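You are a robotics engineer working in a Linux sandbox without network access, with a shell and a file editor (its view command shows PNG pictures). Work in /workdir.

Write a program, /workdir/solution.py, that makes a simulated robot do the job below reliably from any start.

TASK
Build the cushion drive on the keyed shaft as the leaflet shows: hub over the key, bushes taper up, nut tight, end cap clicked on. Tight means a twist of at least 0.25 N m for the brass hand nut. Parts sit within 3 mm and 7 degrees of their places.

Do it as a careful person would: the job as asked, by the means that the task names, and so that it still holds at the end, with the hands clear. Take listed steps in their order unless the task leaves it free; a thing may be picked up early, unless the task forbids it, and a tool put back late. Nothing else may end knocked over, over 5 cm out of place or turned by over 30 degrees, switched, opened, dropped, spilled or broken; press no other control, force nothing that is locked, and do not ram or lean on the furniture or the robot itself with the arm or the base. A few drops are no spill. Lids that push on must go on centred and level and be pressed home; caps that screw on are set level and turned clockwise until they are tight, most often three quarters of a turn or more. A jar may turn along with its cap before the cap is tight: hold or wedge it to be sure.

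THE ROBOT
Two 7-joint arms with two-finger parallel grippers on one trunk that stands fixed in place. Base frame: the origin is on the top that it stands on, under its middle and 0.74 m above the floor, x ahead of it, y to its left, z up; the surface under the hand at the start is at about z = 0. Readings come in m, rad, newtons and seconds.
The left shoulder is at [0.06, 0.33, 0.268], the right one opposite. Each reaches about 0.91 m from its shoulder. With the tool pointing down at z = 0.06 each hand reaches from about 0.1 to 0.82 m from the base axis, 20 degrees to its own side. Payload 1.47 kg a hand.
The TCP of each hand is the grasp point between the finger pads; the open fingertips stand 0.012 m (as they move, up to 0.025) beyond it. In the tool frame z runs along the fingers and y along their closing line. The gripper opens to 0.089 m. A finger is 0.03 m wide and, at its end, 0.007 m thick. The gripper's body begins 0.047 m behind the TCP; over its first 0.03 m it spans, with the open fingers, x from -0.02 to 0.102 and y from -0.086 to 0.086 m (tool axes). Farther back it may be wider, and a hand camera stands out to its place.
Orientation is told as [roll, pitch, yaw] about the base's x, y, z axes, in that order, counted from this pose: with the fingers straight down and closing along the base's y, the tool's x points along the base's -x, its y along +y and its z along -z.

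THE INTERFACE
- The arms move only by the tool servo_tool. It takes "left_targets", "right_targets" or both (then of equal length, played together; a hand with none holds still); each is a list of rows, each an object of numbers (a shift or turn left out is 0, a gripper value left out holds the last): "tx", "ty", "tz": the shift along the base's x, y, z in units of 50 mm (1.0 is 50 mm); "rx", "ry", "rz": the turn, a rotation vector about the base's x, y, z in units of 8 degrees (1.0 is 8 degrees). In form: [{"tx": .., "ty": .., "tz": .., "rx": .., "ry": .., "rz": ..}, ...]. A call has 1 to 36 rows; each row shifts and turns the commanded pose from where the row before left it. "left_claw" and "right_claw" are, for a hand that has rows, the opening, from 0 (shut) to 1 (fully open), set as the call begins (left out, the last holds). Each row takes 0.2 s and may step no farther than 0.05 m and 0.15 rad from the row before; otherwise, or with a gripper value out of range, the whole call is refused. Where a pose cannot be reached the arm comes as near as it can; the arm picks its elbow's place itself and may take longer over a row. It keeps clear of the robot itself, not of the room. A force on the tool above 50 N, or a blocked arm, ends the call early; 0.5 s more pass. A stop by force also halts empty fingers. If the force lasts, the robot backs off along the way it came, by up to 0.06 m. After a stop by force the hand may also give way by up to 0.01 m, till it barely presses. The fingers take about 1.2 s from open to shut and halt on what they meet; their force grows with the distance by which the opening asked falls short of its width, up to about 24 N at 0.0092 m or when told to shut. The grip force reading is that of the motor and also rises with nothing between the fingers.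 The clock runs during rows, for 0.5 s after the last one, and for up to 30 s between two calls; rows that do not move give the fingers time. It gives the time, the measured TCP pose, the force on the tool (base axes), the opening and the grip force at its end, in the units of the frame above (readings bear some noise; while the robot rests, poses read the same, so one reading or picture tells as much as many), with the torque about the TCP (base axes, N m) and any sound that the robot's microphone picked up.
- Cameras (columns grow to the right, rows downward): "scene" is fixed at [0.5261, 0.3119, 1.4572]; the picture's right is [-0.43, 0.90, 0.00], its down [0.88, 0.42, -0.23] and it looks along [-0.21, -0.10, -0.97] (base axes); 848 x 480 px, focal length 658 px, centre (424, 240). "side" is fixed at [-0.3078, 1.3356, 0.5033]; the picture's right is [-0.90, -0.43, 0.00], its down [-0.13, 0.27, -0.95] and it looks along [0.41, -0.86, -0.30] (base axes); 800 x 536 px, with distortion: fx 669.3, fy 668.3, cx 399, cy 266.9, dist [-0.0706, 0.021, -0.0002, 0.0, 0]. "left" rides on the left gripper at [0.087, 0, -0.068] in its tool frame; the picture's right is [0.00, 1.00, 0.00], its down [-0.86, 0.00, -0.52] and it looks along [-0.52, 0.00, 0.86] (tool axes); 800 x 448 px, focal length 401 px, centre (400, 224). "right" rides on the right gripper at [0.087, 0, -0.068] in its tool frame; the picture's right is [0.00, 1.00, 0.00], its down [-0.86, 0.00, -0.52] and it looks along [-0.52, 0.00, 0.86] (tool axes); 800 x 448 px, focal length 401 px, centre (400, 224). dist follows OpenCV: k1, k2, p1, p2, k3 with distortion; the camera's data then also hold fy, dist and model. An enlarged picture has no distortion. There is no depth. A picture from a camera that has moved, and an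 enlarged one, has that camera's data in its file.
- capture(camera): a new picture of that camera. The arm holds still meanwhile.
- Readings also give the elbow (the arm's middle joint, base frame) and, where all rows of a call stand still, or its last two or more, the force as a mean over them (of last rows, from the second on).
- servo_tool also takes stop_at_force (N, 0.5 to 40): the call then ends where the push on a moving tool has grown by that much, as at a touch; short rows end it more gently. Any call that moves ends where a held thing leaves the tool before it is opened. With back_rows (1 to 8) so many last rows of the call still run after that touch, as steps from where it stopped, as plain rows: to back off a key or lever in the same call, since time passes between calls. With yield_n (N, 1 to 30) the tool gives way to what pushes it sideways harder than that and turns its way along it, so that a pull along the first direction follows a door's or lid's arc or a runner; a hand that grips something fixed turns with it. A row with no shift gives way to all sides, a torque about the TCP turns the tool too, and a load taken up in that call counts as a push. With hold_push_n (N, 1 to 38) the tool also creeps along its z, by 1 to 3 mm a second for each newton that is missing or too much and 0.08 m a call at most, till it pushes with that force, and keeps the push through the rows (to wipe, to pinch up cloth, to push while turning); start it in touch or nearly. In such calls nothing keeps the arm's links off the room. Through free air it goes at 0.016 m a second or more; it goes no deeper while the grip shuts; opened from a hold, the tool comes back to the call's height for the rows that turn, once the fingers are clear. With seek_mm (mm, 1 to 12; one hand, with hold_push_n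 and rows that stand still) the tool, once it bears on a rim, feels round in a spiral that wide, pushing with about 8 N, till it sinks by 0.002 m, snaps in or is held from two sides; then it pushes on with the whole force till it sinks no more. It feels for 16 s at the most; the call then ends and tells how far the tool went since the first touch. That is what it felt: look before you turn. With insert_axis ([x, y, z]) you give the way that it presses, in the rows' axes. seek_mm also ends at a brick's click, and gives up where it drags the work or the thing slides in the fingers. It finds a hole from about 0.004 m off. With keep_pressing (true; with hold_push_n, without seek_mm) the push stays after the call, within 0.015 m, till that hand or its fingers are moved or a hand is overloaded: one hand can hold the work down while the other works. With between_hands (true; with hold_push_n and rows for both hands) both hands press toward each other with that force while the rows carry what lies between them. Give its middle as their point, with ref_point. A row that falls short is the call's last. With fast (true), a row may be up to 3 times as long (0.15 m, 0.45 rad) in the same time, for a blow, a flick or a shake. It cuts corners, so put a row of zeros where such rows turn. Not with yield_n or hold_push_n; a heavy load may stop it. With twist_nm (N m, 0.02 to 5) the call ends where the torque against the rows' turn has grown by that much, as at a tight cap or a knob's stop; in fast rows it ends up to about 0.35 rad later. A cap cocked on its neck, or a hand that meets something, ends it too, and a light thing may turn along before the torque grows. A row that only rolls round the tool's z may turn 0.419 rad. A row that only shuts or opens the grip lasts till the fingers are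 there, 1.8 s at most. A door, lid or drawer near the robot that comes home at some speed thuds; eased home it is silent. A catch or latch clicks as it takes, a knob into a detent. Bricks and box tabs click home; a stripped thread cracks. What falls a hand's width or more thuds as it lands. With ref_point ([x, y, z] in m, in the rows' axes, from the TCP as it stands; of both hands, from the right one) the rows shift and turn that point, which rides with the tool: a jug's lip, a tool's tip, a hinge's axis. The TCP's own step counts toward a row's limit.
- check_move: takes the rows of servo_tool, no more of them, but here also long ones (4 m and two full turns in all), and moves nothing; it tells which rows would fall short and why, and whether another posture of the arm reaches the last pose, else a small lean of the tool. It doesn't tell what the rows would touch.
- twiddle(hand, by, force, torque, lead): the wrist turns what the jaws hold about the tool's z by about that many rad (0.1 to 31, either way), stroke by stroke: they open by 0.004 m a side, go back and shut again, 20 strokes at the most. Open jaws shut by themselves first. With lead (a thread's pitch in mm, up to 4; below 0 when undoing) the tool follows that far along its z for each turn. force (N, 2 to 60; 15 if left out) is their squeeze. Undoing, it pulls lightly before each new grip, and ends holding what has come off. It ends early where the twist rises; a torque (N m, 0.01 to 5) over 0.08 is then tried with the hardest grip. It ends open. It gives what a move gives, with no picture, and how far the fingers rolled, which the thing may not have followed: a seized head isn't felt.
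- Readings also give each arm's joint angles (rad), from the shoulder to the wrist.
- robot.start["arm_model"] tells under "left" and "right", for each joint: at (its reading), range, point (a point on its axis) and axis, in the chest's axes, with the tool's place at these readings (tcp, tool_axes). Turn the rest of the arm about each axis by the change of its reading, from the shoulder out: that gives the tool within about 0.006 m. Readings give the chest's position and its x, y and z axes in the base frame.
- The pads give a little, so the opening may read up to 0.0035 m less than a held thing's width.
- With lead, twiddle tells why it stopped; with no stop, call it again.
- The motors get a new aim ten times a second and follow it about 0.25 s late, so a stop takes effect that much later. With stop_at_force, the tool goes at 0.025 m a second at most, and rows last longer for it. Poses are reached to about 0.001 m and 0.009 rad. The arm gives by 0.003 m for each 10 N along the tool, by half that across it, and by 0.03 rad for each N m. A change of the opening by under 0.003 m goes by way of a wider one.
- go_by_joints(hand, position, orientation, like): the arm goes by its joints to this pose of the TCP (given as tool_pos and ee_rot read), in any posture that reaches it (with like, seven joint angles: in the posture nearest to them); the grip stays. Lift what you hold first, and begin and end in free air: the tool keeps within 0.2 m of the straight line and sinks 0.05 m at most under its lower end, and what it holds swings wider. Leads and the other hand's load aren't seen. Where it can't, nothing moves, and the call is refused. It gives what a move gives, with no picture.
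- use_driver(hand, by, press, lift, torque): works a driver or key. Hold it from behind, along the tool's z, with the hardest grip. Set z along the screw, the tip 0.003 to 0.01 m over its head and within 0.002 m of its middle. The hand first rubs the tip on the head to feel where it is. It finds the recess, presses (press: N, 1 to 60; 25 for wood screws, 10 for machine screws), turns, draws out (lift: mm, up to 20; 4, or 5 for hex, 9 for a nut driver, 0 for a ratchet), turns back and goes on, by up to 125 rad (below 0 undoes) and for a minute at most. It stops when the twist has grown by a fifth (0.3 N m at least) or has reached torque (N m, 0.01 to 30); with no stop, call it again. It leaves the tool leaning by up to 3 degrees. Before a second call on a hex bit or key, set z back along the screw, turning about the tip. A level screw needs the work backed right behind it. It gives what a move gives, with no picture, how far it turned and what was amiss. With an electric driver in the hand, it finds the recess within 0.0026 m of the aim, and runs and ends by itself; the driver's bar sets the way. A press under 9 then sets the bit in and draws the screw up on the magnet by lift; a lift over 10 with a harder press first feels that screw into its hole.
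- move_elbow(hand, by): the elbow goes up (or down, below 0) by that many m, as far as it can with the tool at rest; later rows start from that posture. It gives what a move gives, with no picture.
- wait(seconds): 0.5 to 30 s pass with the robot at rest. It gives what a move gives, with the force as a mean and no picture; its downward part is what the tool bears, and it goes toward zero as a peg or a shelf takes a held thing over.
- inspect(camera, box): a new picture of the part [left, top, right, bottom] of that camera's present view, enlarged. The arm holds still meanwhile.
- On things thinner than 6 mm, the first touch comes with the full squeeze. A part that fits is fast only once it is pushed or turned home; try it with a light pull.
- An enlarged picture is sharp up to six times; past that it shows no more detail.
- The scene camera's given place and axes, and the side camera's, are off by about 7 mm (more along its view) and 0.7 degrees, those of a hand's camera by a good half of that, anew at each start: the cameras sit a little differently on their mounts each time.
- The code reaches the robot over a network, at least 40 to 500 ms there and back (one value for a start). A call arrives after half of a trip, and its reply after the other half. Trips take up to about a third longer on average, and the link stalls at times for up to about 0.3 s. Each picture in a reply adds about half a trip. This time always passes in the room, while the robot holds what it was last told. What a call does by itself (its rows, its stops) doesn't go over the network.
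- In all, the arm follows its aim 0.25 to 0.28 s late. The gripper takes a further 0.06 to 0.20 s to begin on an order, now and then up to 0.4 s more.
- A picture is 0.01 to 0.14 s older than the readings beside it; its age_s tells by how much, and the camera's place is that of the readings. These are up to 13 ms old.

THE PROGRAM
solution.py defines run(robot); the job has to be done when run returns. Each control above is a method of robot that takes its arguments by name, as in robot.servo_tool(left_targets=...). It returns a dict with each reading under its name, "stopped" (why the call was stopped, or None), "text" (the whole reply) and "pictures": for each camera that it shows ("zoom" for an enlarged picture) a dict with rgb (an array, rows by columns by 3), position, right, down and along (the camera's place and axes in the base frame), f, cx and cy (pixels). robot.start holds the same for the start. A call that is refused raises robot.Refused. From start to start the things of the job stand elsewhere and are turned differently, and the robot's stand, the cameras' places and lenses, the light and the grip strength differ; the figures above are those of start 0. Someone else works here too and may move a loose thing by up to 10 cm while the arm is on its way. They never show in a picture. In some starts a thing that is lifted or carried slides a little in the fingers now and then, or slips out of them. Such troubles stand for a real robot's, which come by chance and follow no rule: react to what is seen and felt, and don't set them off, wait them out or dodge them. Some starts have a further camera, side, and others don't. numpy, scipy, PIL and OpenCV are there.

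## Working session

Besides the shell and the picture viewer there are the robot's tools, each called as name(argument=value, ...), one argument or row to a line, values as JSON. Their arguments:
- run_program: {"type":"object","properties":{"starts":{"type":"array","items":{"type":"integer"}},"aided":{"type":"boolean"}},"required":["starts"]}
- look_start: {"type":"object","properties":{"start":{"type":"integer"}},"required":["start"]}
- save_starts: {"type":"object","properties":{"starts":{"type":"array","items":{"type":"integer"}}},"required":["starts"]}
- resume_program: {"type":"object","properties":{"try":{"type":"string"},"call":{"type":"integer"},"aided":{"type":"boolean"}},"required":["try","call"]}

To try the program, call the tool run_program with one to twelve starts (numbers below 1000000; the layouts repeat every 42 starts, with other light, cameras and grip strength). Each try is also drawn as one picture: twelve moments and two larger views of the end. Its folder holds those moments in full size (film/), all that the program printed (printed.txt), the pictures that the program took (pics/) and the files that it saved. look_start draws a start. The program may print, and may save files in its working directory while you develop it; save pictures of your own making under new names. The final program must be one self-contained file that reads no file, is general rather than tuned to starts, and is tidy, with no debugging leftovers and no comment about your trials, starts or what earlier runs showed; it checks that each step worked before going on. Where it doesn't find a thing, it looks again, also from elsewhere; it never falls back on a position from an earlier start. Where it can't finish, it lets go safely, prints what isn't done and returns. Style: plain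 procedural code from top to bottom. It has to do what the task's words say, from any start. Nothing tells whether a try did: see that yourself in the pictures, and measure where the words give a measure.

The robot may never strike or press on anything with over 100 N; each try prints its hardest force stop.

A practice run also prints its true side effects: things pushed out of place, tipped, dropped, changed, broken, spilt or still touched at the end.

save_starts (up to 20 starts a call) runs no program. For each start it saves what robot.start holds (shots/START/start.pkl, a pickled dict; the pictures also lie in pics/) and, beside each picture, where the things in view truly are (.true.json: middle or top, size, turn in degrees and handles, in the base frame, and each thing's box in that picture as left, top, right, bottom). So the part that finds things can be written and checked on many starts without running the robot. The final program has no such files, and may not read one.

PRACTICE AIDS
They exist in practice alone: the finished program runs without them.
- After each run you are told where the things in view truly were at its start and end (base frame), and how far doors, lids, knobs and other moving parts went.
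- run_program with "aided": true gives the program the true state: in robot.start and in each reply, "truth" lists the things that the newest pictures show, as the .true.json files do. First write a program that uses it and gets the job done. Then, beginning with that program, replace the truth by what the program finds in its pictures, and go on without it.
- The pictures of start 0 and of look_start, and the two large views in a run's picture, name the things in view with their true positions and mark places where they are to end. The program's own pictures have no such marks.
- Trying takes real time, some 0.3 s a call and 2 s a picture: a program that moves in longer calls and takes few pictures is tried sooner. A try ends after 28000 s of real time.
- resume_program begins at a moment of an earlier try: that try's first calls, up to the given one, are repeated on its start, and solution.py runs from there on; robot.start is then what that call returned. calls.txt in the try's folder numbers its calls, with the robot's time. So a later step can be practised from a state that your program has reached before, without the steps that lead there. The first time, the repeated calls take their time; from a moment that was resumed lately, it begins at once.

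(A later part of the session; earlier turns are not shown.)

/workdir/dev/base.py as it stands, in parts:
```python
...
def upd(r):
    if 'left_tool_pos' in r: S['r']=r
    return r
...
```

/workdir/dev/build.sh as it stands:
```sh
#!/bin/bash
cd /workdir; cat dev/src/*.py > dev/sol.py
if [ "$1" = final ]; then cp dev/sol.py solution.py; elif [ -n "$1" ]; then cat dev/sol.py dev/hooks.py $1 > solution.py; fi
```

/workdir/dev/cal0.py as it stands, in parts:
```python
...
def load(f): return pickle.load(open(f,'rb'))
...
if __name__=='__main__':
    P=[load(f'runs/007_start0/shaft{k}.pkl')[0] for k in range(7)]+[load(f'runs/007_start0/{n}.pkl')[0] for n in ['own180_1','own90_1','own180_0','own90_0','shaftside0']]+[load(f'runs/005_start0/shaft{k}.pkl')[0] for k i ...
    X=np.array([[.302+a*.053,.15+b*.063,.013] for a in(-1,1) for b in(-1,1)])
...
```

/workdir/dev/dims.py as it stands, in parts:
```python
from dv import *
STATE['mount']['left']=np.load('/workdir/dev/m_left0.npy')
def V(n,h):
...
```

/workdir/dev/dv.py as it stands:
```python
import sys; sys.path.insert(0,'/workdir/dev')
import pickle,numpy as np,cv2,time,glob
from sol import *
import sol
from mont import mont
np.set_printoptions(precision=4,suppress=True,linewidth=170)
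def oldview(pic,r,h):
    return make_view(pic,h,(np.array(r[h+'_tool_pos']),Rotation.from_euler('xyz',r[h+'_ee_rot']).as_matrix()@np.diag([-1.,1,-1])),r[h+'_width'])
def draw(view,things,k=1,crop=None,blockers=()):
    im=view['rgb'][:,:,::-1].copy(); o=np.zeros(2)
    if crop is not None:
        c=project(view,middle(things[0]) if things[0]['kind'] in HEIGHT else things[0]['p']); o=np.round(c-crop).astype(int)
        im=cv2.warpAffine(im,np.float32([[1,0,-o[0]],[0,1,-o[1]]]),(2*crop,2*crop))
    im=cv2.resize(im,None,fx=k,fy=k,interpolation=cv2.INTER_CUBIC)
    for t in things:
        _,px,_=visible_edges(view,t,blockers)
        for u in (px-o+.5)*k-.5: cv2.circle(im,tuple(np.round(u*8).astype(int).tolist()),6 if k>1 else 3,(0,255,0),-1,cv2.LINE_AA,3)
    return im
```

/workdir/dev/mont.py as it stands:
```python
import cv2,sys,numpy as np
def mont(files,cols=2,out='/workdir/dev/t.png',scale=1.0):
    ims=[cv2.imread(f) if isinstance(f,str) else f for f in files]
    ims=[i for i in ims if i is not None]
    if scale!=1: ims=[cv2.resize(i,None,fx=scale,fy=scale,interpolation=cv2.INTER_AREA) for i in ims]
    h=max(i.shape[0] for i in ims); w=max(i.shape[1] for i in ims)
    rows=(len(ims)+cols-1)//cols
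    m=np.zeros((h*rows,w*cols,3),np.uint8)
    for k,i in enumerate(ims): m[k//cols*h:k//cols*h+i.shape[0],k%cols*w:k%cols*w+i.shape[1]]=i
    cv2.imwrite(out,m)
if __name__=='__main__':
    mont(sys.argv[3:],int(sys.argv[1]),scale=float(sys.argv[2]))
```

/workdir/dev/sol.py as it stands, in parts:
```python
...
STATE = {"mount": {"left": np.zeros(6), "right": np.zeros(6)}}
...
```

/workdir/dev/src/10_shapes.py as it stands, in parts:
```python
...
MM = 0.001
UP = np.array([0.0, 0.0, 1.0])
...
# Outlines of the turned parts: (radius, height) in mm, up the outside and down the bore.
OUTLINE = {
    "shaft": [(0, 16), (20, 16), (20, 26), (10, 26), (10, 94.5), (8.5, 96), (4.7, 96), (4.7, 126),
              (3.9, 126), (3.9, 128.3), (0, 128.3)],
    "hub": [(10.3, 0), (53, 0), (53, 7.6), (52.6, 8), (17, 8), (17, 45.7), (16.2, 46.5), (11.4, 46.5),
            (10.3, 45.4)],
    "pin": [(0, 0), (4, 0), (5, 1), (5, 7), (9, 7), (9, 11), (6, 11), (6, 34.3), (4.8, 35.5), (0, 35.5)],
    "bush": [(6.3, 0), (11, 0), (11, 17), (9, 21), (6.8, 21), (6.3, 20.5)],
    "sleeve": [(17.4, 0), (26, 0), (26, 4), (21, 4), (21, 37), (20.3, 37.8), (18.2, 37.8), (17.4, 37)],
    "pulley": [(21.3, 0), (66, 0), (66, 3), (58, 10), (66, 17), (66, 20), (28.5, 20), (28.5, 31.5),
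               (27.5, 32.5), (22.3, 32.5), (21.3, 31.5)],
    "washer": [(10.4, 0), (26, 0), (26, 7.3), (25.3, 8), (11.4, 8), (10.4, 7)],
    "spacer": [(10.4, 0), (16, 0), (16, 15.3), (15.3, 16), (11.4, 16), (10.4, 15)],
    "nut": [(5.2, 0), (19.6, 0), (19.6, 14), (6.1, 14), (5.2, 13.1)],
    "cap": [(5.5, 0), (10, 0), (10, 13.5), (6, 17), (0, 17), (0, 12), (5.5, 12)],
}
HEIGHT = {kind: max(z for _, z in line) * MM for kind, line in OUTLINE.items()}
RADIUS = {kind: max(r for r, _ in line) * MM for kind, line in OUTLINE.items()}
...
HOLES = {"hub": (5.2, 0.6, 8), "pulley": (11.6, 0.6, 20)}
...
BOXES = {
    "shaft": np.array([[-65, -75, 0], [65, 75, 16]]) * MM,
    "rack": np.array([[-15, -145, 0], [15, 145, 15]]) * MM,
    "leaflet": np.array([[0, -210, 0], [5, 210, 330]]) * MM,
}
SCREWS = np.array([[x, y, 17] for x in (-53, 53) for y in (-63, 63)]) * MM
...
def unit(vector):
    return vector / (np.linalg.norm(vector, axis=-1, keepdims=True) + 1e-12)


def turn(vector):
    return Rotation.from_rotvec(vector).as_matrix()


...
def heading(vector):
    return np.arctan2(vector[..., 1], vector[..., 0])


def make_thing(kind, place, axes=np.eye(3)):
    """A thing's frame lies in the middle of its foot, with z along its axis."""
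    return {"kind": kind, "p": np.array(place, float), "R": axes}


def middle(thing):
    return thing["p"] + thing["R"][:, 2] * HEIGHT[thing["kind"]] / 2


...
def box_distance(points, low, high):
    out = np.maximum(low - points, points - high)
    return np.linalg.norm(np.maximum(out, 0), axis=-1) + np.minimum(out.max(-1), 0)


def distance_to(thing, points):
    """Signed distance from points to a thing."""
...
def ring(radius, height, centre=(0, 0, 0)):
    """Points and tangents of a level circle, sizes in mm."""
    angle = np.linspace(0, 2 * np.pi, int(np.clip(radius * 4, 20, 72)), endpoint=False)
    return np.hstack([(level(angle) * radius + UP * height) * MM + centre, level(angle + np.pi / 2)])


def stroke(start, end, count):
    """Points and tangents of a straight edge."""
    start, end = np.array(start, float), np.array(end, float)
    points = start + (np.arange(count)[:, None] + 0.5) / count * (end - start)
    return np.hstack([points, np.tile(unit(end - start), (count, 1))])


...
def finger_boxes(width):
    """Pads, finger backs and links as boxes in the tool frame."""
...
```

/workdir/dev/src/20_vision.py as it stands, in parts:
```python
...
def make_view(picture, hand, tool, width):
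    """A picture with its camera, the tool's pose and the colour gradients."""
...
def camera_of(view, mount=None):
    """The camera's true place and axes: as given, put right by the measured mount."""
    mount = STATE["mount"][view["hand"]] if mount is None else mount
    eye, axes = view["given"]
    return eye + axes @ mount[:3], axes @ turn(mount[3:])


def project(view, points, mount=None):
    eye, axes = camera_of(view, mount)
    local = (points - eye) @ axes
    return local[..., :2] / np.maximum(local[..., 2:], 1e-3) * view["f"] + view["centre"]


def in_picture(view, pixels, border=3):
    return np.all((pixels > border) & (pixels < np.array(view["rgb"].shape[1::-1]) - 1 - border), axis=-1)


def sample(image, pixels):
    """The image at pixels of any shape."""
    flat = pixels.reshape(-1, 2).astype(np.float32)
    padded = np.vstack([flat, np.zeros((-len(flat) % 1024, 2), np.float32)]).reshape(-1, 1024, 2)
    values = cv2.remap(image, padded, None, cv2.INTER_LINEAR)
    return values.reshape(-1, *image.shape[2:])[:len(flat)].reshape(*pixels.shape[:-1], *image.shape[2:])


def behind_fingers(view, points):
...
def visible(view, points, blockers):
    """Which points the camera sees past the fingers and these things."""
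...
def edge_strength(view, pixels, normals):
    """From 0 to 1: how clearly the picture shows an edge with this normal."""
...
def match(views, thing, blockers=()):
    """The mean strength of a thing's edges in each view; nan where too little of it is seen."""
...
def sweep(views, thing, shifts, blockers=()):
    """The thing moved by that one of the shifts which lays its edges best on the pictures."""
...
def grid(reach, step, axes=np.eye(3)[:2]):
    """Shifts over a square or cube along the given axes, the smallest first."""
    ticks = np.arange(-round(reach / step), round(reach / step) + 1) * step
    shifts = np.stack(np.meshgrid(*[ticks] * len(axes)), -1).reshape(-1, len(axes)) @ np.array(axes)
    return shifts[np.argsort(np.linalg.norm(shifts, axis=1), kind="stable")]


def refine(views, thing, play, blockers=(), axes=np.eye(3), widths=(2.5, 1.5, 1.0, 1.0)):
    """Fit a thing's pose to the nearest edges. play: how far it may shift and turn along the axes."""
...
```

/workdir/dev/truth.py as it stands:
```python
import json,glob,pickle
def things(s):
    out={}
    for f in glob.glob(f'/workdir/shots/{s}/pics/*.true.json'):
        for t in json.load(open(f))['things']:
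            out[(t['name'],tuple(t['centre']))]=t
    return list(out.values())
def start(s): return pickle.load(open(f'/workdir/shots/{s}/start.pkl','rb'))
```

```bash
cd /workdir/dev; python3 - <<'E'
s=open('src/10_shapes.py').read()
a=s.index('OUTLINE = {'); b=s.index('HEIGHT =')
s=s[:a]+'''OUTLINE = {
    "shaft": [(0, 16), (20, 16), (20, 26.3), (10, 26.3), (10, 95), (8.5, 96.5), (4.6, 96.5), (4.6, 125.5),
              (3.9, 126), (3.9, 128.4), (0, 128.4)],
    "hub": [(10.3, 0), (52.8, 0), (52.8, 7.8), (17, 8), (17, 45.9), (16.4, 46.5), (11.3, 46.5), (10.3, 45.4)],
    "pin": [(0, 0), (3.7, 0), (4.9, 1.2), (4.9, 7.4), (9, 7.4), (9, 11.2), (6, 11.4), (6, 34.3), (4.8, 35.5),
            (0, 35.5)],
    "bush": [(6.3, 0.3), (11, 0.3), (11, 17), (9, 21), (6.8, 21), (6.3, 20.5)],
    "sleeve": [(17.3, 0.3), (26, 0.3), (26, 4), (21, 4), (21, 37.2), (20.4, 37.8), (18.2, 37.8), (17.3, 37)],
    "pulley": [(21.3, 0), (63, 0), (63, 3), (56, 10), (63, 17), (63, 19.8), (27, 20), (27, 32), (26, 33),
               (22.2, 33), (21.3, 32)],
    "washer": [(10.3, 0), (26, 0), (26, 7.4), (25.4, 8), (11.3, 8), (10.3, 7)],
    "spacer": [(10.3, 0.3), (16, 0.3), (16, 15.4), (15.4, 16), (11.3, 16), (10.3, 15)],
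    "nut": [(5.2, 0), (19.6, 0), (19.6, 14), (6.1, 14), (5.2, 13.1)],
    "cap": [(5.5, 0), (9.5, 0), (9.5, 12.7), (5.7, 16), (0, 16), (0, 12), (5.5, 12)],
}
'''+s[b:]
s=s.replace('"leaflet": np.array([[0, -210, 0], [5, 210, 330]])','"leaflet": np.array([[0, -210, 0], [150, 210, 330]])')
open('src/10_shapes.py','w').write(s)
E
cat > src/30_find.py <<'E'

# ---------------------------------------------------------------- finding

SHOULDER = {"left": np.array([0.06, 0.33, 0.0]), "right": np.array([0.06, -0.33, 0.0])}
MAP_CORNER, MAP_CELL, MAP_SIZE = np.array([-0.2, -0.8]), 0.002, (500, 850)
COLOUR = {"hub": "grey", "pin": "grey", "washer": "grey", "bush": "red", "sleeve": "bronze", "pulley": "blue",
          "spacer": "black", "nut": "yellow", "cap": "yellow"}
ON_BENCH = np.array([0.003, 0.003, 0, 0, 0, 0.1])
FREE = np.array([0.003, 0.003, 0.003, 0.1, 0.1, 0.1])


def ramp(value, start, end):
    return np.clip((value - start) / (end - start), 0, 1).astype(np.float32)


def colours(view):
    """Maps from 0 to 1 of each colour, judged against the bench top's own."""
    if "colours" not in view:
        log = np.log(cv2.GaussianBlur(view["rgb"], (0, 0), 0.6).astype(np.float32) + 6)
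        tone = np.dstack([log[..., 0] - log[..., 1], log[..., 2] - log[..., 1], log.mean(2)])
        few = tone[::4, ::4].reshape(-1, 3)
        bench = np.all((few > [0.1, -0.55, 3.9]) & (few < [0.5, -0.12, 5.5]), axis=1)
        red, blue, light = np.moveaxis(tone - (np.median(few[bench], 0) if bench.any() else [0.22, -0.29, 4.7]), 2, 0)
        cool = (blue - red) / 0.5
        free = np.ones(light.shape, np.uint8)
        place, axes = view["tool"]
        for low, high in finger_boxes(view["width"]):
            corners = np.stack(np.meshgrid(*np.column_stack([low - 2 * MM, high + 2 * MM])), -1).reshape(-1, 3)
            pixels = np.clip(project(view, corners @ axes.T + place), -4000, 4000).astype(np.int32)
            cv2.fillConvexPoly(free, cv2.convexHull(pixels), 0)
        view["colours"] = {
            "free": free.astype(np.float32),
            "grey": ramp(cool, 0.25, 0.6) * ramp(cool, 1.6, 1.3) * ramp(light, -1.0, -0.6) * ramp(blue, 0, 0.1),
            "slate": ramp(cool, 1.2, 1.5) * ramp(cool, 3.2, 2.8) * ramp(light, -1.4, -1.0),
            "blue": ramp(cool, 2.4, 3.0),
            "red": ramp(red, 0.25, 0.5) * ramp(blue + red / 2, -0.1, 0.1),
            "bronze": ramp(blue, -0.1, -0.3) * ramp(red, 0.0, 0.12),
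            "yellow": ramp(blue + red, -0.2, -0.35) * ramp(red, 0.2, 0.08),
            "black": ramp(light, -0.55, -0.9) * ramp(abs(red), 0.45, 0.3) * ramp(cool, 1.7, 1.4)}
    return view["colours"]


def colour_map(views, colour, height):
    """How much of a colour the views agree on over the bench, on a level at this height."""
    total, count = np.zeros(MAP_SIZE, np.float32), np.full(MAP_SIZE, 0.01, np.float32)
    for view in views:
        eye, axes = camera_of(view)
        lens = np.array([[view["f"], 0, view["centre"][0]], [0, view["f"], view["centre"][1]], [0, 0, 1]])
        warp = lens @ axes.T @ np.column_stack([[0, MAP_CELL, 0], [MAP_CELL, 0, 0], np.r_[MAP_CORNER, height] - eye])
        rows, columns = np.indices(MAP_SIZE, np.float32, sparse=True)
        depth = warp[2, 0] * columns + warp[2, 1] * rows + warp[2, 2]
        near = ((depth > 0.05) * np.minimum(0.3 / np.maximum(depth, 0.05), 1) ** 2).astype(np.float32)
        maps = colours(view)
        for target, image in ((total, maps[colour] * maps["free"]), (count, maps["free"])):
            target += near * cv2.warpPerspective(image, warp, MAP_SIZE[::-1],
                                                 flags=cv2.INTER_LINEAR | cv2.WARP_INVERSE_MAP)
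    return total / count


def best_spots(level_map, inside, outside, count, least):
    """The places where the map is set inside one shape and clear in another: (score, place)."""
    kernel = inside / inside.sum() - outside / outside.sum()
    score = cv2.filter2D(level_map, -1, kernel.astype(np.float32))
    rows, columns = np.nonzero((score == ndimage.maximum_filter(score, 11)) & (score > least))
    spots = [(score[r, c], np.r_[MAP_CORNER + MAP_CELL * np.array([r, c]), 0]) for r, c in zip(rows, columns)]
    return sorted(spots, key=lambda spot: -spot[0])[:count]


def kernel_points(reach):
    ticks = np.arange(-round(reach / MAP_CELL), round(reach / MAP_CELL) + 1) * MAP_CELL
    return np.stack(np.meshgrid(ticks, ticks, [0], indexing="ij"), -1)[:, :, 0]


def views_of(views, point, count=4):
    """The nearest views that show a point."""
    showing = [view for view in views if in_picture(view, project(view, point), 12)
               and not behind_fingers(view, point)]
    return sorted(showing, key=lambda view: np.linalg.norm(camera_of(view)[0] - point) / view["f"])[:count]


def find_fixture(views, kind, yaws, lean=0.0):
    """Find the shaft's plate, the rack or the leaflet by its footprint, then by its edges."""
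    low, high = BOXES[kind]
    if kind == "leaflet":
        high = high * [0.2, 1, 1]
    level_map = colour_map(views, "slate" if kind == "shaft" else "grey", 0.0 if kind == "leaflet" else high[2])
    found = []
    for yaw in yaws:
        local = kernel_points(np.hypot(*high[:2]) + 0.02) @ turn(UP * yaw)
        distance = box_distance(local, low - UP, high)
        border = (distance > 0.004) & (distance < 0.018) & ((local[..., 0] < high[0]) | (kind != "leaflet"))
        found += [(score, place, yaw) for score, place in best_spots(level_map, distance < 0, border, 1, 0.3)]
    if not found:
        return None
    _, place, yaw = max(found, key=lambda spot: spot[0])
    thing = make_thing(kind, place, turn(UP * yaw) @ turn([0, lean, 0]))
    thing = sweep(views, thing, grid(0.008, 0.001))
    return refine(views, thing, np.array([0.005, 0.005, 0, 0, 0, 0.05]), widths=(5, 4, 3, 2, 1.5))


def measure_mount(hand, views, shaft):
    """Measure how a hand's camera sits on its mount from the plate's screws; gives the shaft's pose too."""
    sightings = []
    for view in views:
        seen = refine([view], sweep([view], shaft, grid(0.012, 0.0007)), FREE, widths=(4, 3, 2, 1.5, 1))
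        for number, screw in enumerate(SCREWS @ seen["R"].T + seen["p"]):
            if visible(view, ring(5, 0.5, screw)[:, :3], [seen]).all():
                shifts = grid(0.0012, 0.0001)
                inner, outer = (sample(view["rgb"][..., 1].astype(np.float32),
                                       project(view, ring(radius, 0, screw)[:, :3] + shifts[:, None])).mean(1)
                                for radius in (1.75, 3.25))
                if (outer - inner).max() > 15:
                    sightings.append((view, number, project(view, screw + shifts[(outer - inner).argmax()])))

    def placed(x):
        return make_thing("shaft", shaft["p"] + [x[6], x[7], 0], turn(UP * x[8]) @ shaft["R"])

    def errors(x):
        screws = SCREWS @ placed(x)["R"].T + placed(x)["p"]
        return np.hstack([project(view, screws[number], x[:6]) - pixel for view, number, pixel in sightings]
                         + [x[:3] / 0.02, x[3:6] / 0.04])

    if len(sightings) < 9:
        return None
    fit = least_squares(errors, np.r_[STATE["mount"][hand], 0, 0, 0], loss="cauchy", f_scale=0.5, x_scale=0.001)
    if np.median(abs(fit.fun)) > 0.5:
        return None
    STATE["mount"][hand] = fit.x[:6]
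    return placed(fit.x)


def darkness(views, thing, points):
    """How dark points given in a thing's frame look, as a mean over those in sight; points are (set, n, 3)."""
    total, count = np.zeros(len(points)), np.full(len(points), 1e-6)
    points = points @ thing["R"].T + thing["p"]
    for view in views:
        seen = visible(view, points.reshape(-1, 3), [thing]).reshape(points.shape[:2])
        light = np.log(sample(view["rgb"], project(view, points)).mean(-1) + 20)
        if seen.any():
            total += ((np.median(light[seen]) - light) * seen).sum(1)
            count += seen.sum(1)
    return total / count


def face_the_key(views, thing):
    """Turn the frame of the shaft or the hub so that x points to its key or keyway."""
    if thing["kind"] == "shaft":
        angles = np.radians(np.arange(0, 360, 90))
        patch = np.array([(13, y, z) for y in (-1, 0, 1) for z in (35, 45, 55, 62)] + [(11.7, 0, 66)])
    else:
        angles = np.radians(np.arange(0, 360, 60))
        patch = np.array([(x, y, 46.6) for x in (12, 12.6, 13.2) for y in (-2, -1, 0, 1, 2)])
    points = np.array([patch * MM @ turn(UP * angle).T for angle in angles])
    return {**thing, "R": thing["R"] @ turn(UP * angles[darkness(views, thing, points).argmax()])}


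def merit(views, thing, blockers=()):
    """From 0 to 1: how well the pictures bear a part out, by its edges and by its colour."""
    line = np.array(OUTLINE[thing["kind"]], float)
    skin = np.vstack([ring(*spot)[::2, :3] for spot in (line[:-1] + line[1:]) / 2]) @ thing["R"].T + thing["p"]
    scores = []
    for view, edges in zip(views, match(views, thing, blockers)):
        seen = visible(view, skin, [thing, *blockers])
        if seen.any() and edges > 0:
            tint = sample(colours(view)[COLOUR[thing["kind"]]], project(view, skin[seen])).mean()
            scores.append(edges * min(tint / 0.35, 1))
    return np.mean(sorted(scores)[len(scores) // 3:]) if scores else 0.0


def resting(kind, spot, tilt, yaw, floor=0.0):
    """A part that rests with its middle over a spot, its axis tilted toward a heading."""
    axes = turn(UP * yaw) @ turn([0, tilt, 0])
    line = np.array(OUTLINE[kind]) * MM
    lowest = (line[:, 1] * np.cos(tilt) - line[:, 0] * np.sin(tilt)).min() if tilt else 0.0
    foot = np.asarray(spot) - axes[:, 2] * HEIGHT[kind] / 2
    return make_thing(kind, [foot[0], foot[1], floor - lowest], axes)


def fit_part(views, kind, spot, blockers=()):
    """The best pose of a part near a spot: standing, upside down, lying or leaning."""
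    floor = max([BOXES[thing["kind"]][1, 2] for thing in blockers if thing["kind"] in ("shaft", "rack")
                 and distance_to(thing, spot + UP * 0.005) < 0], default=0.0)
    yaws = np.radians(np.arange(0, 60, 5)) if kind in HOLES else [0.0]
    poses = [resting(kind, spot, tilt, yaw, floor) for tilt in (0, np.pi) for yaw in yaws]
    if floor and kind == "pin":
        poses.append(resting(kind, spot, 0, 0, floor - 0.0074))
    if kind not in ("hub", "pulley", "washer"):
        tilts = np.radians([97, 55] if kind == "pin" else [90])
        poses += [resting(kind, spot, tilt, yaw, floor) for tilt in tilts for yaw in np.radians(np.arange(0, 360, 15))]
    poses = [sweep(views, pose, grid(0.006, 0.001)) for pose in poses]
    poses = [poses[0]] + sorted(poses[1:], key=lambda pose: -np.nansum(match(views, pose)))[:4]
    fits = []
    for pose in poses:
        plumb = abs(pose["R"][2, 2]) > 0.99
        leaning = not plumb and abs(pose["R"][2, 2]) > 0.3 and len(views) > 1
        pose = refine(views, pose, FREE if leaning else ON_BENCH, blockers)
        fits.append({**pose, "merit": merit(views, pose, blockers) * (1.1 if pose["R"][2, 2] > 0.99 else 1)})
    return max(fits, key=lambda pose: pose["merit"])


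def off_limits(spot, things):
    """Whether no loose part can have its middle here."""
    if min(np.linalg.norm(spot - foot) for foot in SHOULDER.values()) < 0.062 or np.linalg.norm(spot) < 0.05:
        return True
    return any(distance_to(thing, spot + UP * 0.004) < 0 for thing in things if thing["kind"] == "leaflet")


def find_parts(views, kind, count, things):
    """Up to count parts of a kind, the most certain first, apart from the things already known."""
    radius, height = RADIUS[kind], HEIGHT[kind]
    away = np.linalg.norm(kernel_points(radius + 0.022), axis=-1)
    size = max(radius, height / 2)
    searches = [(0.008 if kind == "hub" else min(height / 2, radius), away < radius,
                 abs(away - size - 0.007) < 0.003)]
    if kind == "pin":
        searches.append((height, away < 0.006, abs(away - 0.013) < 0.003))
    spots = sorted((spot for height, inside, outside in searches
                    for spot in best_spots(colour_map(views, COLOUR[kind], height), inside, outside, 60, 0.15)),
                   key=lambda spot: -spot[0])
    fixtures = [thing for thing in things if thing["kind"] in BOXES]
    found, tried = [], []
    for _, spot in spots:
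        taken = [thing for thing in things if thing["kind"] in COLOUR] + [p for p in found if p["merit"] > 0.35]
        if (len(tried) >= 3 * count + 6 or off_limits(spot, things) or not views_of(views, spot)
                or any(np.linalg.norm((middle(thing) - spot)[:2]) < RADIUS[thing["kind"]] + 0.004 for thing in taken)
                or any(np.linalg.norm(spot - other) < 0.006 for other in tried)):
            continue
        tried.append(spot)
        found.append(fit_part(views_of(views, spot), kind, spot, fixtures))
    parts = []
    for part in sorted(found, key=lambda part: -part["merit"]):
        if part["merit"] > 0.15 and all(np.linalg.norm(middle(part) - middle(p)) > 0.018 for p in parts):
            parts.append(part)
    return parts[:count]

E
./build.sh; cat > tfix.py <<'E'
from dv import *
ims=[]
for s in [0,2,11,12,19,20]:
    vs=[]
    for k in range(10):
        h,p,r,t=pickle.load(open(f'../runs/008_start{s}/v{k}.pkl','rb')); vs.append(oldview(p,r,h))
    STATE['mount']={'left':np.zeros(6),'right':np.zeros(6)}
    t0=time.time()
    sh=find_fixture(vs,'shaft',np.radians(np.arange(-90,90,6)))
    out=[]
    for h in ['left','right']:
        hv=[v for v in vs if v['hand']==h and in_picture(v,project(v,sh['p']),30)]
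        s2=measure_mount(h,hv,sh); print(s,h,len(hv),STATE['mount'][h],None if s2 is None else (s2['p'],np.degrees(heading(s2['R'][:,0]))))
    sh=face_the_key(views_of(vs,sh['p']),sh)
    rk=find_fixture(vs,'rack',np.radians(np.arange(-90,90,3)))
    lf=find_fixture(vs,'leaflet',np.radians(np.arange(-30,30,3)),np.radians(30))
    print('  ',[(t['kind'],t['p'].round(3).tolist(),round(np.degrees(heading(t['R'][:,0])),1)) for t in (sh,rk,lf) if t],time.time()-t0)
    if s in(0,19): ims+=[draw(vs[k],[sh,rk,lf]) for k in (2,3,8)]
mont(ims,3,scale=.8)
E
python3 tfix.py
```

```text
0 left 3 [ 0.0001  0.0005 -0.0025  0.0019  0.003   0.0031] (array([ 0.2987,  0.1502, -0.    ]), np.float64(-0.05281354411261872))
0 right 1 [0. 0. 0. 0. 0. 0.] None
   [('shaft', [0.298, 0.151, -0.0], np.float64(-179.7)), ('rack', [0.406, 0.353, -0.0], np.float64(-0.0)), ('leaflet', [0.557, 0.133, 0.0], np.float64(1.8))] 6.035435914993286
2 left 3 [0. 0. 0. 0. 0. 0.] None
2 right 3 [ 0.001   0.0015 -0.0071  0.0072  0.0036  0.0097] (array([ 0.3002, -0.0491,  0.    ]), np.float64(0.0019463993562632087))
   [('shaft', [0.3, -0.054, 0.0], np.float64(179.7)), ('rack', [0.409, 0.148, 0.0], np.float64(-0.6)), ('leaflet', [0.39, 0.139, 0.0], np.float64(-0.0))] 6.158754110336304
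11 left 3 [0. 0. 0. 0. 0. 0.] None
11 right 3 [ 0.0058 -0.0024  0.0014 -0.0066 -0.0021  0.0018] (array([ 0.2999, -0.0509,  0.    ]), np.float64(0.23376667902772463))
   [('shaft', [0.298, -0.051, 0.0], np.float64(179.7)), ('rack', [0.413, 0.146, -0.0], np.float64(-0.2)), ('leaflet', [0.545, -0.118, 0.0], np.float64(-0.2))] 6.091181755065918
12 left 3 [ 0.0032  0.0011 -0.0034 -0.0089  0.0048  0.0018] (array([ 0.3002,  0.1497, -0.    ]), np.float64(0.04768299943150497))
12 right 1 [0. 0. 0. 0. 0. 0.] None
   [('shaft', [0.304, 0.146, -0.0], np.float64(-179.7)), ('rack', [0.407, 0.353, -0.0], np.float64(0.0)), ('leaflet', [0.544, 0.125, 0.0], np.float64(-2.3))] 5.885134220123291
19 left 3 [-0.0029  0.0015  0.0025  0.0021 -0.0066 -0.0052] (array([ 0.3004,  0.0503, -0.    ]), np.float64(0.09626936899876026))
19 right 3 [0. 0. 0. 0. 0. 0.] None
   [('shaft', [0.297, 0.046, -0.0], np.float64(179.8)), ('rack', [0.407, 0.247, 0.0], np.float64(0.1)), ('leaflet', [0.549, 0.067, 0.0], np.float64(0.1))] 6.091036081314087
20 left 3 [-0.0019  0.001   0.0039  0.0012 -0.0009  0.0032] (array([0.2507, 0.1006, 0.    ]), np.float64(0.1528307917184556))
20 right 1 [0. 0. 0. 0. 0. 0.] None
   [('shaft', [0.249, 0.098, 0.0], np.float64(180.0)), ('rack', [0.364, 0.304, -0.0], np.float64(0.1)), ('leaflet', [0.511, 0.153, 0.0], np.float64(2.8))] 5.946099758148193
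```

View /workdir/dev/t.png

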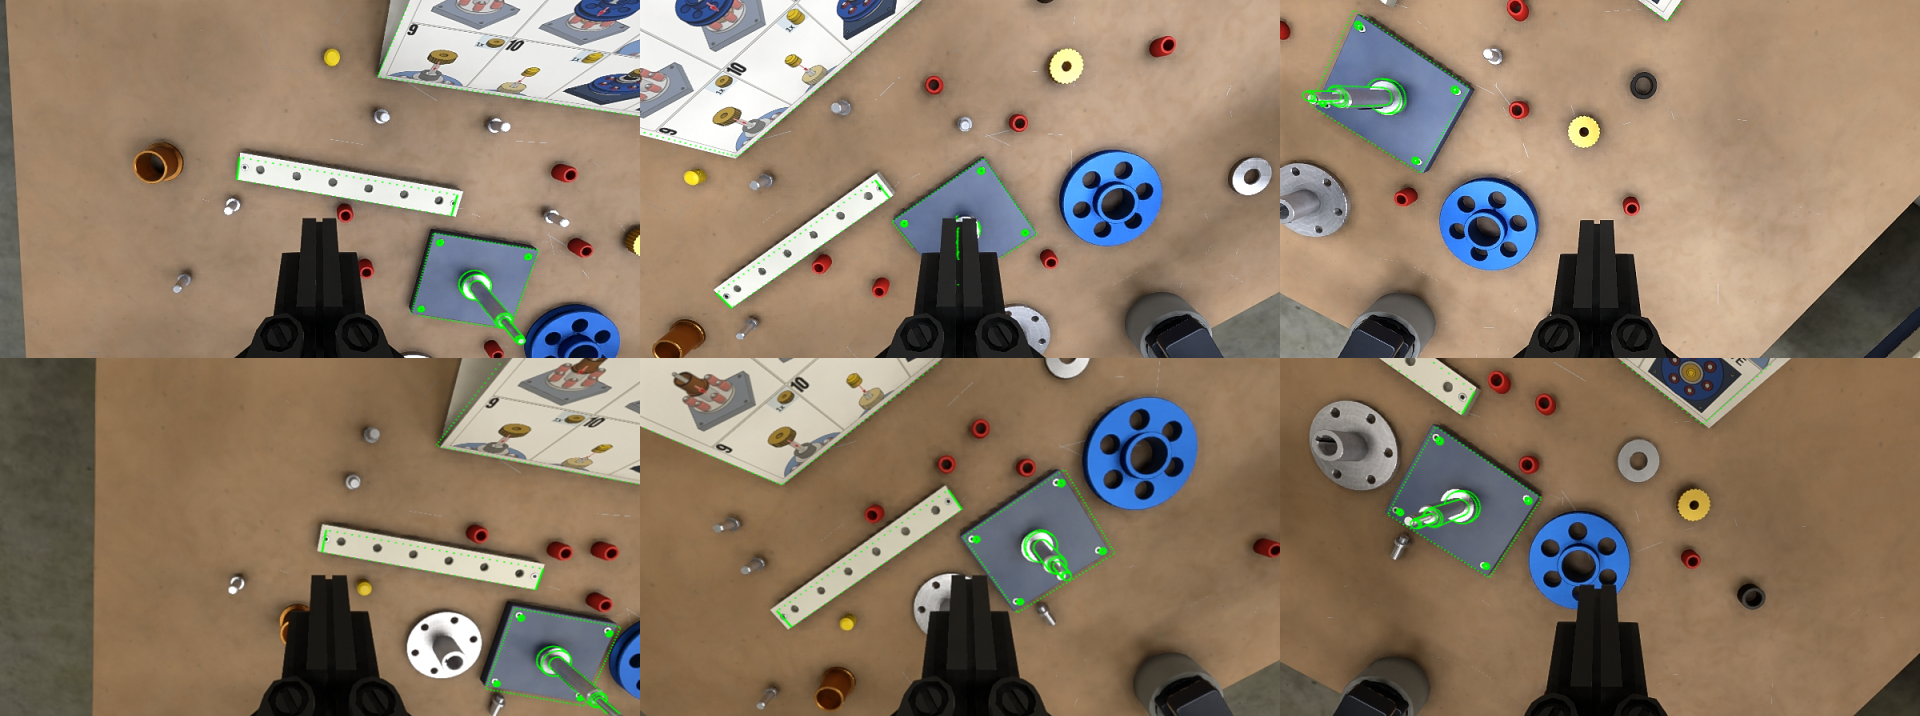

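```bash
cd /workdir/dev; cat > fixd.py <<'E'
from dv import *
STATE['mount']['left']=np.load('/workdir/dev/m_left0.npy')
def V(f):
    p,r=pickle.load(open(f'/workdir/runs/{f}.pkl','rb'))
    if 'left_tool_pos' not in r: r=dict(left_tool_pos=[.42,.161,.2019],left_ee_rot=[0,-.607,0],left_width=.089)
    return oldview(p,r,'left')
vs=[V(f'007_start0/shaft{k}') for k in range(7)]+[V('007_start0/shaftside0'),V('007_start0/own180_1'),V('007_start0/own90_1')]+[V(f'005_start0/shaft{k}') for k in (0,1,2,7)]
sv=[]
for k in range(5):
    h,p,r,t=pickle.load(open(f'../runs/008_start0/v{k}.pkl','rb')); sv.append(oldview(p,r,h))
def line(views,a,b,axes,reach=.006,step=.0004):
    E=stroke(a,b,60); sh=grid(reach,step,axes); tot=0
    for v in views:
        s=in_picture(v,project(v,E[:,:3]),8)&~behind_fingers(v,E[:,:3])
        if s.sum()<5: continue
        px=project(v,E[s,:3]); al=unit(project(v,E[s,:3]+E[s,3:]*1e-4)-px)
        tot=tot+edge_strength(v,project(v,E[s,:3]+sh[:,None]),al[:,::-1]*[1,-1]).sum(1)
    return np.array(a)+sh[tot.argmax()]
I=np.eye(3)
for x in (.392,.428): print('rack side',line(vs+sv,[x,.22,.015],[x,.48,.015],I[[0,2]]))
for y in (.205,.495): print('rack end',line(vs+sv,[.395,y,.015],[.425,y,.015],I[[1,2]]))
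for x in (.235,.365): print('plate side',line(vs+sv,[x,.09,.016],[x,.21,.016],I[[0,2]],.003,.0002))
for y in (.075,.225): print('plate end',line(vs+sv,[.25,y,.016],[.35,y,.016],I[[1,2]],.003,.0002))
lv=[V('004_start0/leaf')]+sv+vs
from truth import start
d=start(0); l0=oldview(d['pictures']['left'],d,'left'); lv.append(l0)
best=[]
for lean in range(24,44,2):
    t=make_thing('leaflet',[.557,.133,0],turn(UP*np.radians(1.8))@turn([0,np.radians(lean),0]))
    t=refine(lv,t,np.array([.005,.005,.005,0,.02,.05]),widths=(5,4,3,2,1.5)); best.append((np.nanmean(match(lv,t)),np.degrees(np.arccos(t['R'][2,2])),t))
t=max(best,key=lambda b:b[0]); print(t[:2],t[2]['p']); t=t[2]
S=d['pictures']['side']
side=make_view(S,'left',(np.array([0,0,5.]),np.eye(3)),.05); m=STATE['mount']['left']; 
ims=[draw(lv[0],[t]),draw(l0,[t])]; STATE['mount']['left']=np.zeros(6); ims+=[draw(side,[t]),draw(make_view(d['pictures']['scene'],'left',(np.array([0,0,5.]),np.eye(3)),.05),[t])]
mont(ims,2,scale=.8)
E
python3 fixd.py
```

```text
rack side [0.3908 0.22   0.0146]
rack side [0.4272 0.22   0.0142]
rack end [0.395  0.2022 0.0146]
rack end [0.395  0.499  0.0142]
plate side [0.2344 0.09   0.0148]
plate side [0.3638 0.09   0.015 ]
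plate end [0.25   0.0754 0.0144]
plate end [0.25   0.225  0.0148]
(np.float64(0.7783389184379043), np.float64(30.09265691936705)) [0.5563 0.134  0.0046]
```

View /workdir/dev/t.png

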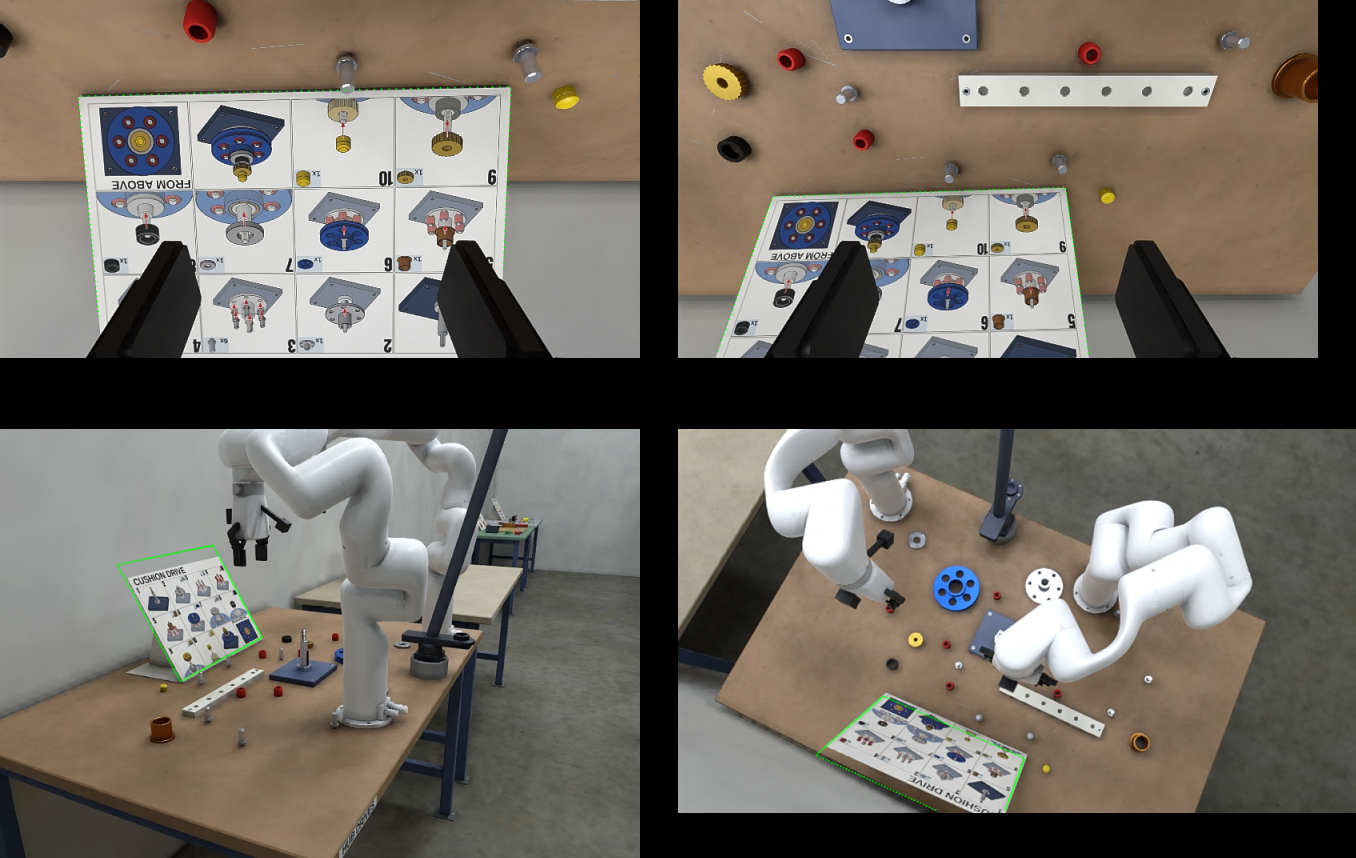

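```bash
cd /workdir; ls -la . dev dev/src; cat dev/build.sh
```

```text
.:
total 40
drwxr-xr-x  7 agent agent 4096 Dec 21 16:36 .
drwxr-xr-x 22 root  root  4096 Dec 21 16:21 ..
drwxr-xr-x  3 agent agent 4096 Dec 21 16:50 dev
drwxr-xr-x  2 agent agent 4096 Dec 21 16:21 pics
drwxr-xr-x 12 agent agent 4096 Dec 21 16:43 runs
drwxr-xr-x 44 agent agent 4096 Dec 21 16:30 shots
-rw-r--r--  1 agent agent 4842 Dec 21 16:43 solution.py
drwxr-xr-x  3 agent agent 4096 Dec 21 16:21 start0

dev:
total 12568
drwxr-xr-x 3 agent agent    4096 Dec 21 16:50 .
drwxr-xr-x 7 agent agent    4096 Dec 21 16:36 ..
-rw-r--r-- 1 agent agent    4167 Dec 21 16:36 base.py
-rwxr-xr-x 1 agent agent     180 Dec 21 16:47 build.sh
-rw-r--r-- 1 agent agent    2165 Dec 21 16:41 cal0.py
-rw-r--r-- 1 agent agent    1467 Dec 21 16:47 col.py
-rw-r--r-- 1 agent agent    2296 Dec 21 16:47 dims.py
-rw-r--r-- 1 agent agent     980 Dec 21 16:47 dv.py
-rw-r--r-- 1 agent agent    2182 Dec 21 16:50 fixd.py
-rw-r--r-- 1 agent agent    1219 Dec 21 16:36 kin.py
-rw-r--r-- 1 agent agent   83620 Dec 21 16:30 lay.png
-rw-r--r-- 1 agent agent 3143939 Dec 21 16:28 m0.png
-rw-r--r-- 1 agent agent 3254115 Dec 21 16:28 m1.png
-rw-r--r-- 1 agent agent 3195845 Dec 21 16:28 m2.png
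-rw-r--r-- 1 agent agent     176 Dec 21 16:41 m_left0.npy
-rw-r--r-- 1 agent agent     649 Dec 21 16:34 mont.py
-rw-r--r-- 1 agent agent   27795 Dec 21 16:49 sol.py
drwxr-xr-x 2 agent agent    4096 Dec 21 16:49 src
-rw-r--r-- 1 agent agent 1269566 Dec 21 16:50 t.png
-rw-r--r-- 1 agent agent 1806926 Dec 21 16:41 t1.png
-rw-r--r-- 1 agent agent    1007 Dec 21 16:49 tfix.py
-rw-r--r-- 1 agent agent     318 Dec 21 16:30 truth.py
-rw-r--r-- 1 agent agent    1067 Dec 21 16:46 unw2.py
-rw-r--r-- 1 agent agent    1347 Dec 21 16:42 unwrap.py

dev/src:
total 40
drwxr-xr-x 2 agent agent  4096 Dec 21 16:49 .
drwxr-xr-x 3 agent agent  4096 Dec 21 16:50 ..
-rw-r--r-- 1 agent agent  7922 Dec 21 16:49 10_shapes.py
-rw-r--r-- 1 agent agent  7096 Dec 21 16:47 20_vision.py
-rw-r--r-- 1 agent agent 12777 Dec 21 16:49 30_find.py
#!/bin/bash
cd /workdir; cat dev/src/*.py > dev/sol.py
if [ "$1" = final ]; then cp dev/sol.py solution.py; elif [ -n "$1" ]; then cat dev/sol.py dev/hooks.py $1 > solution.py; fi
```

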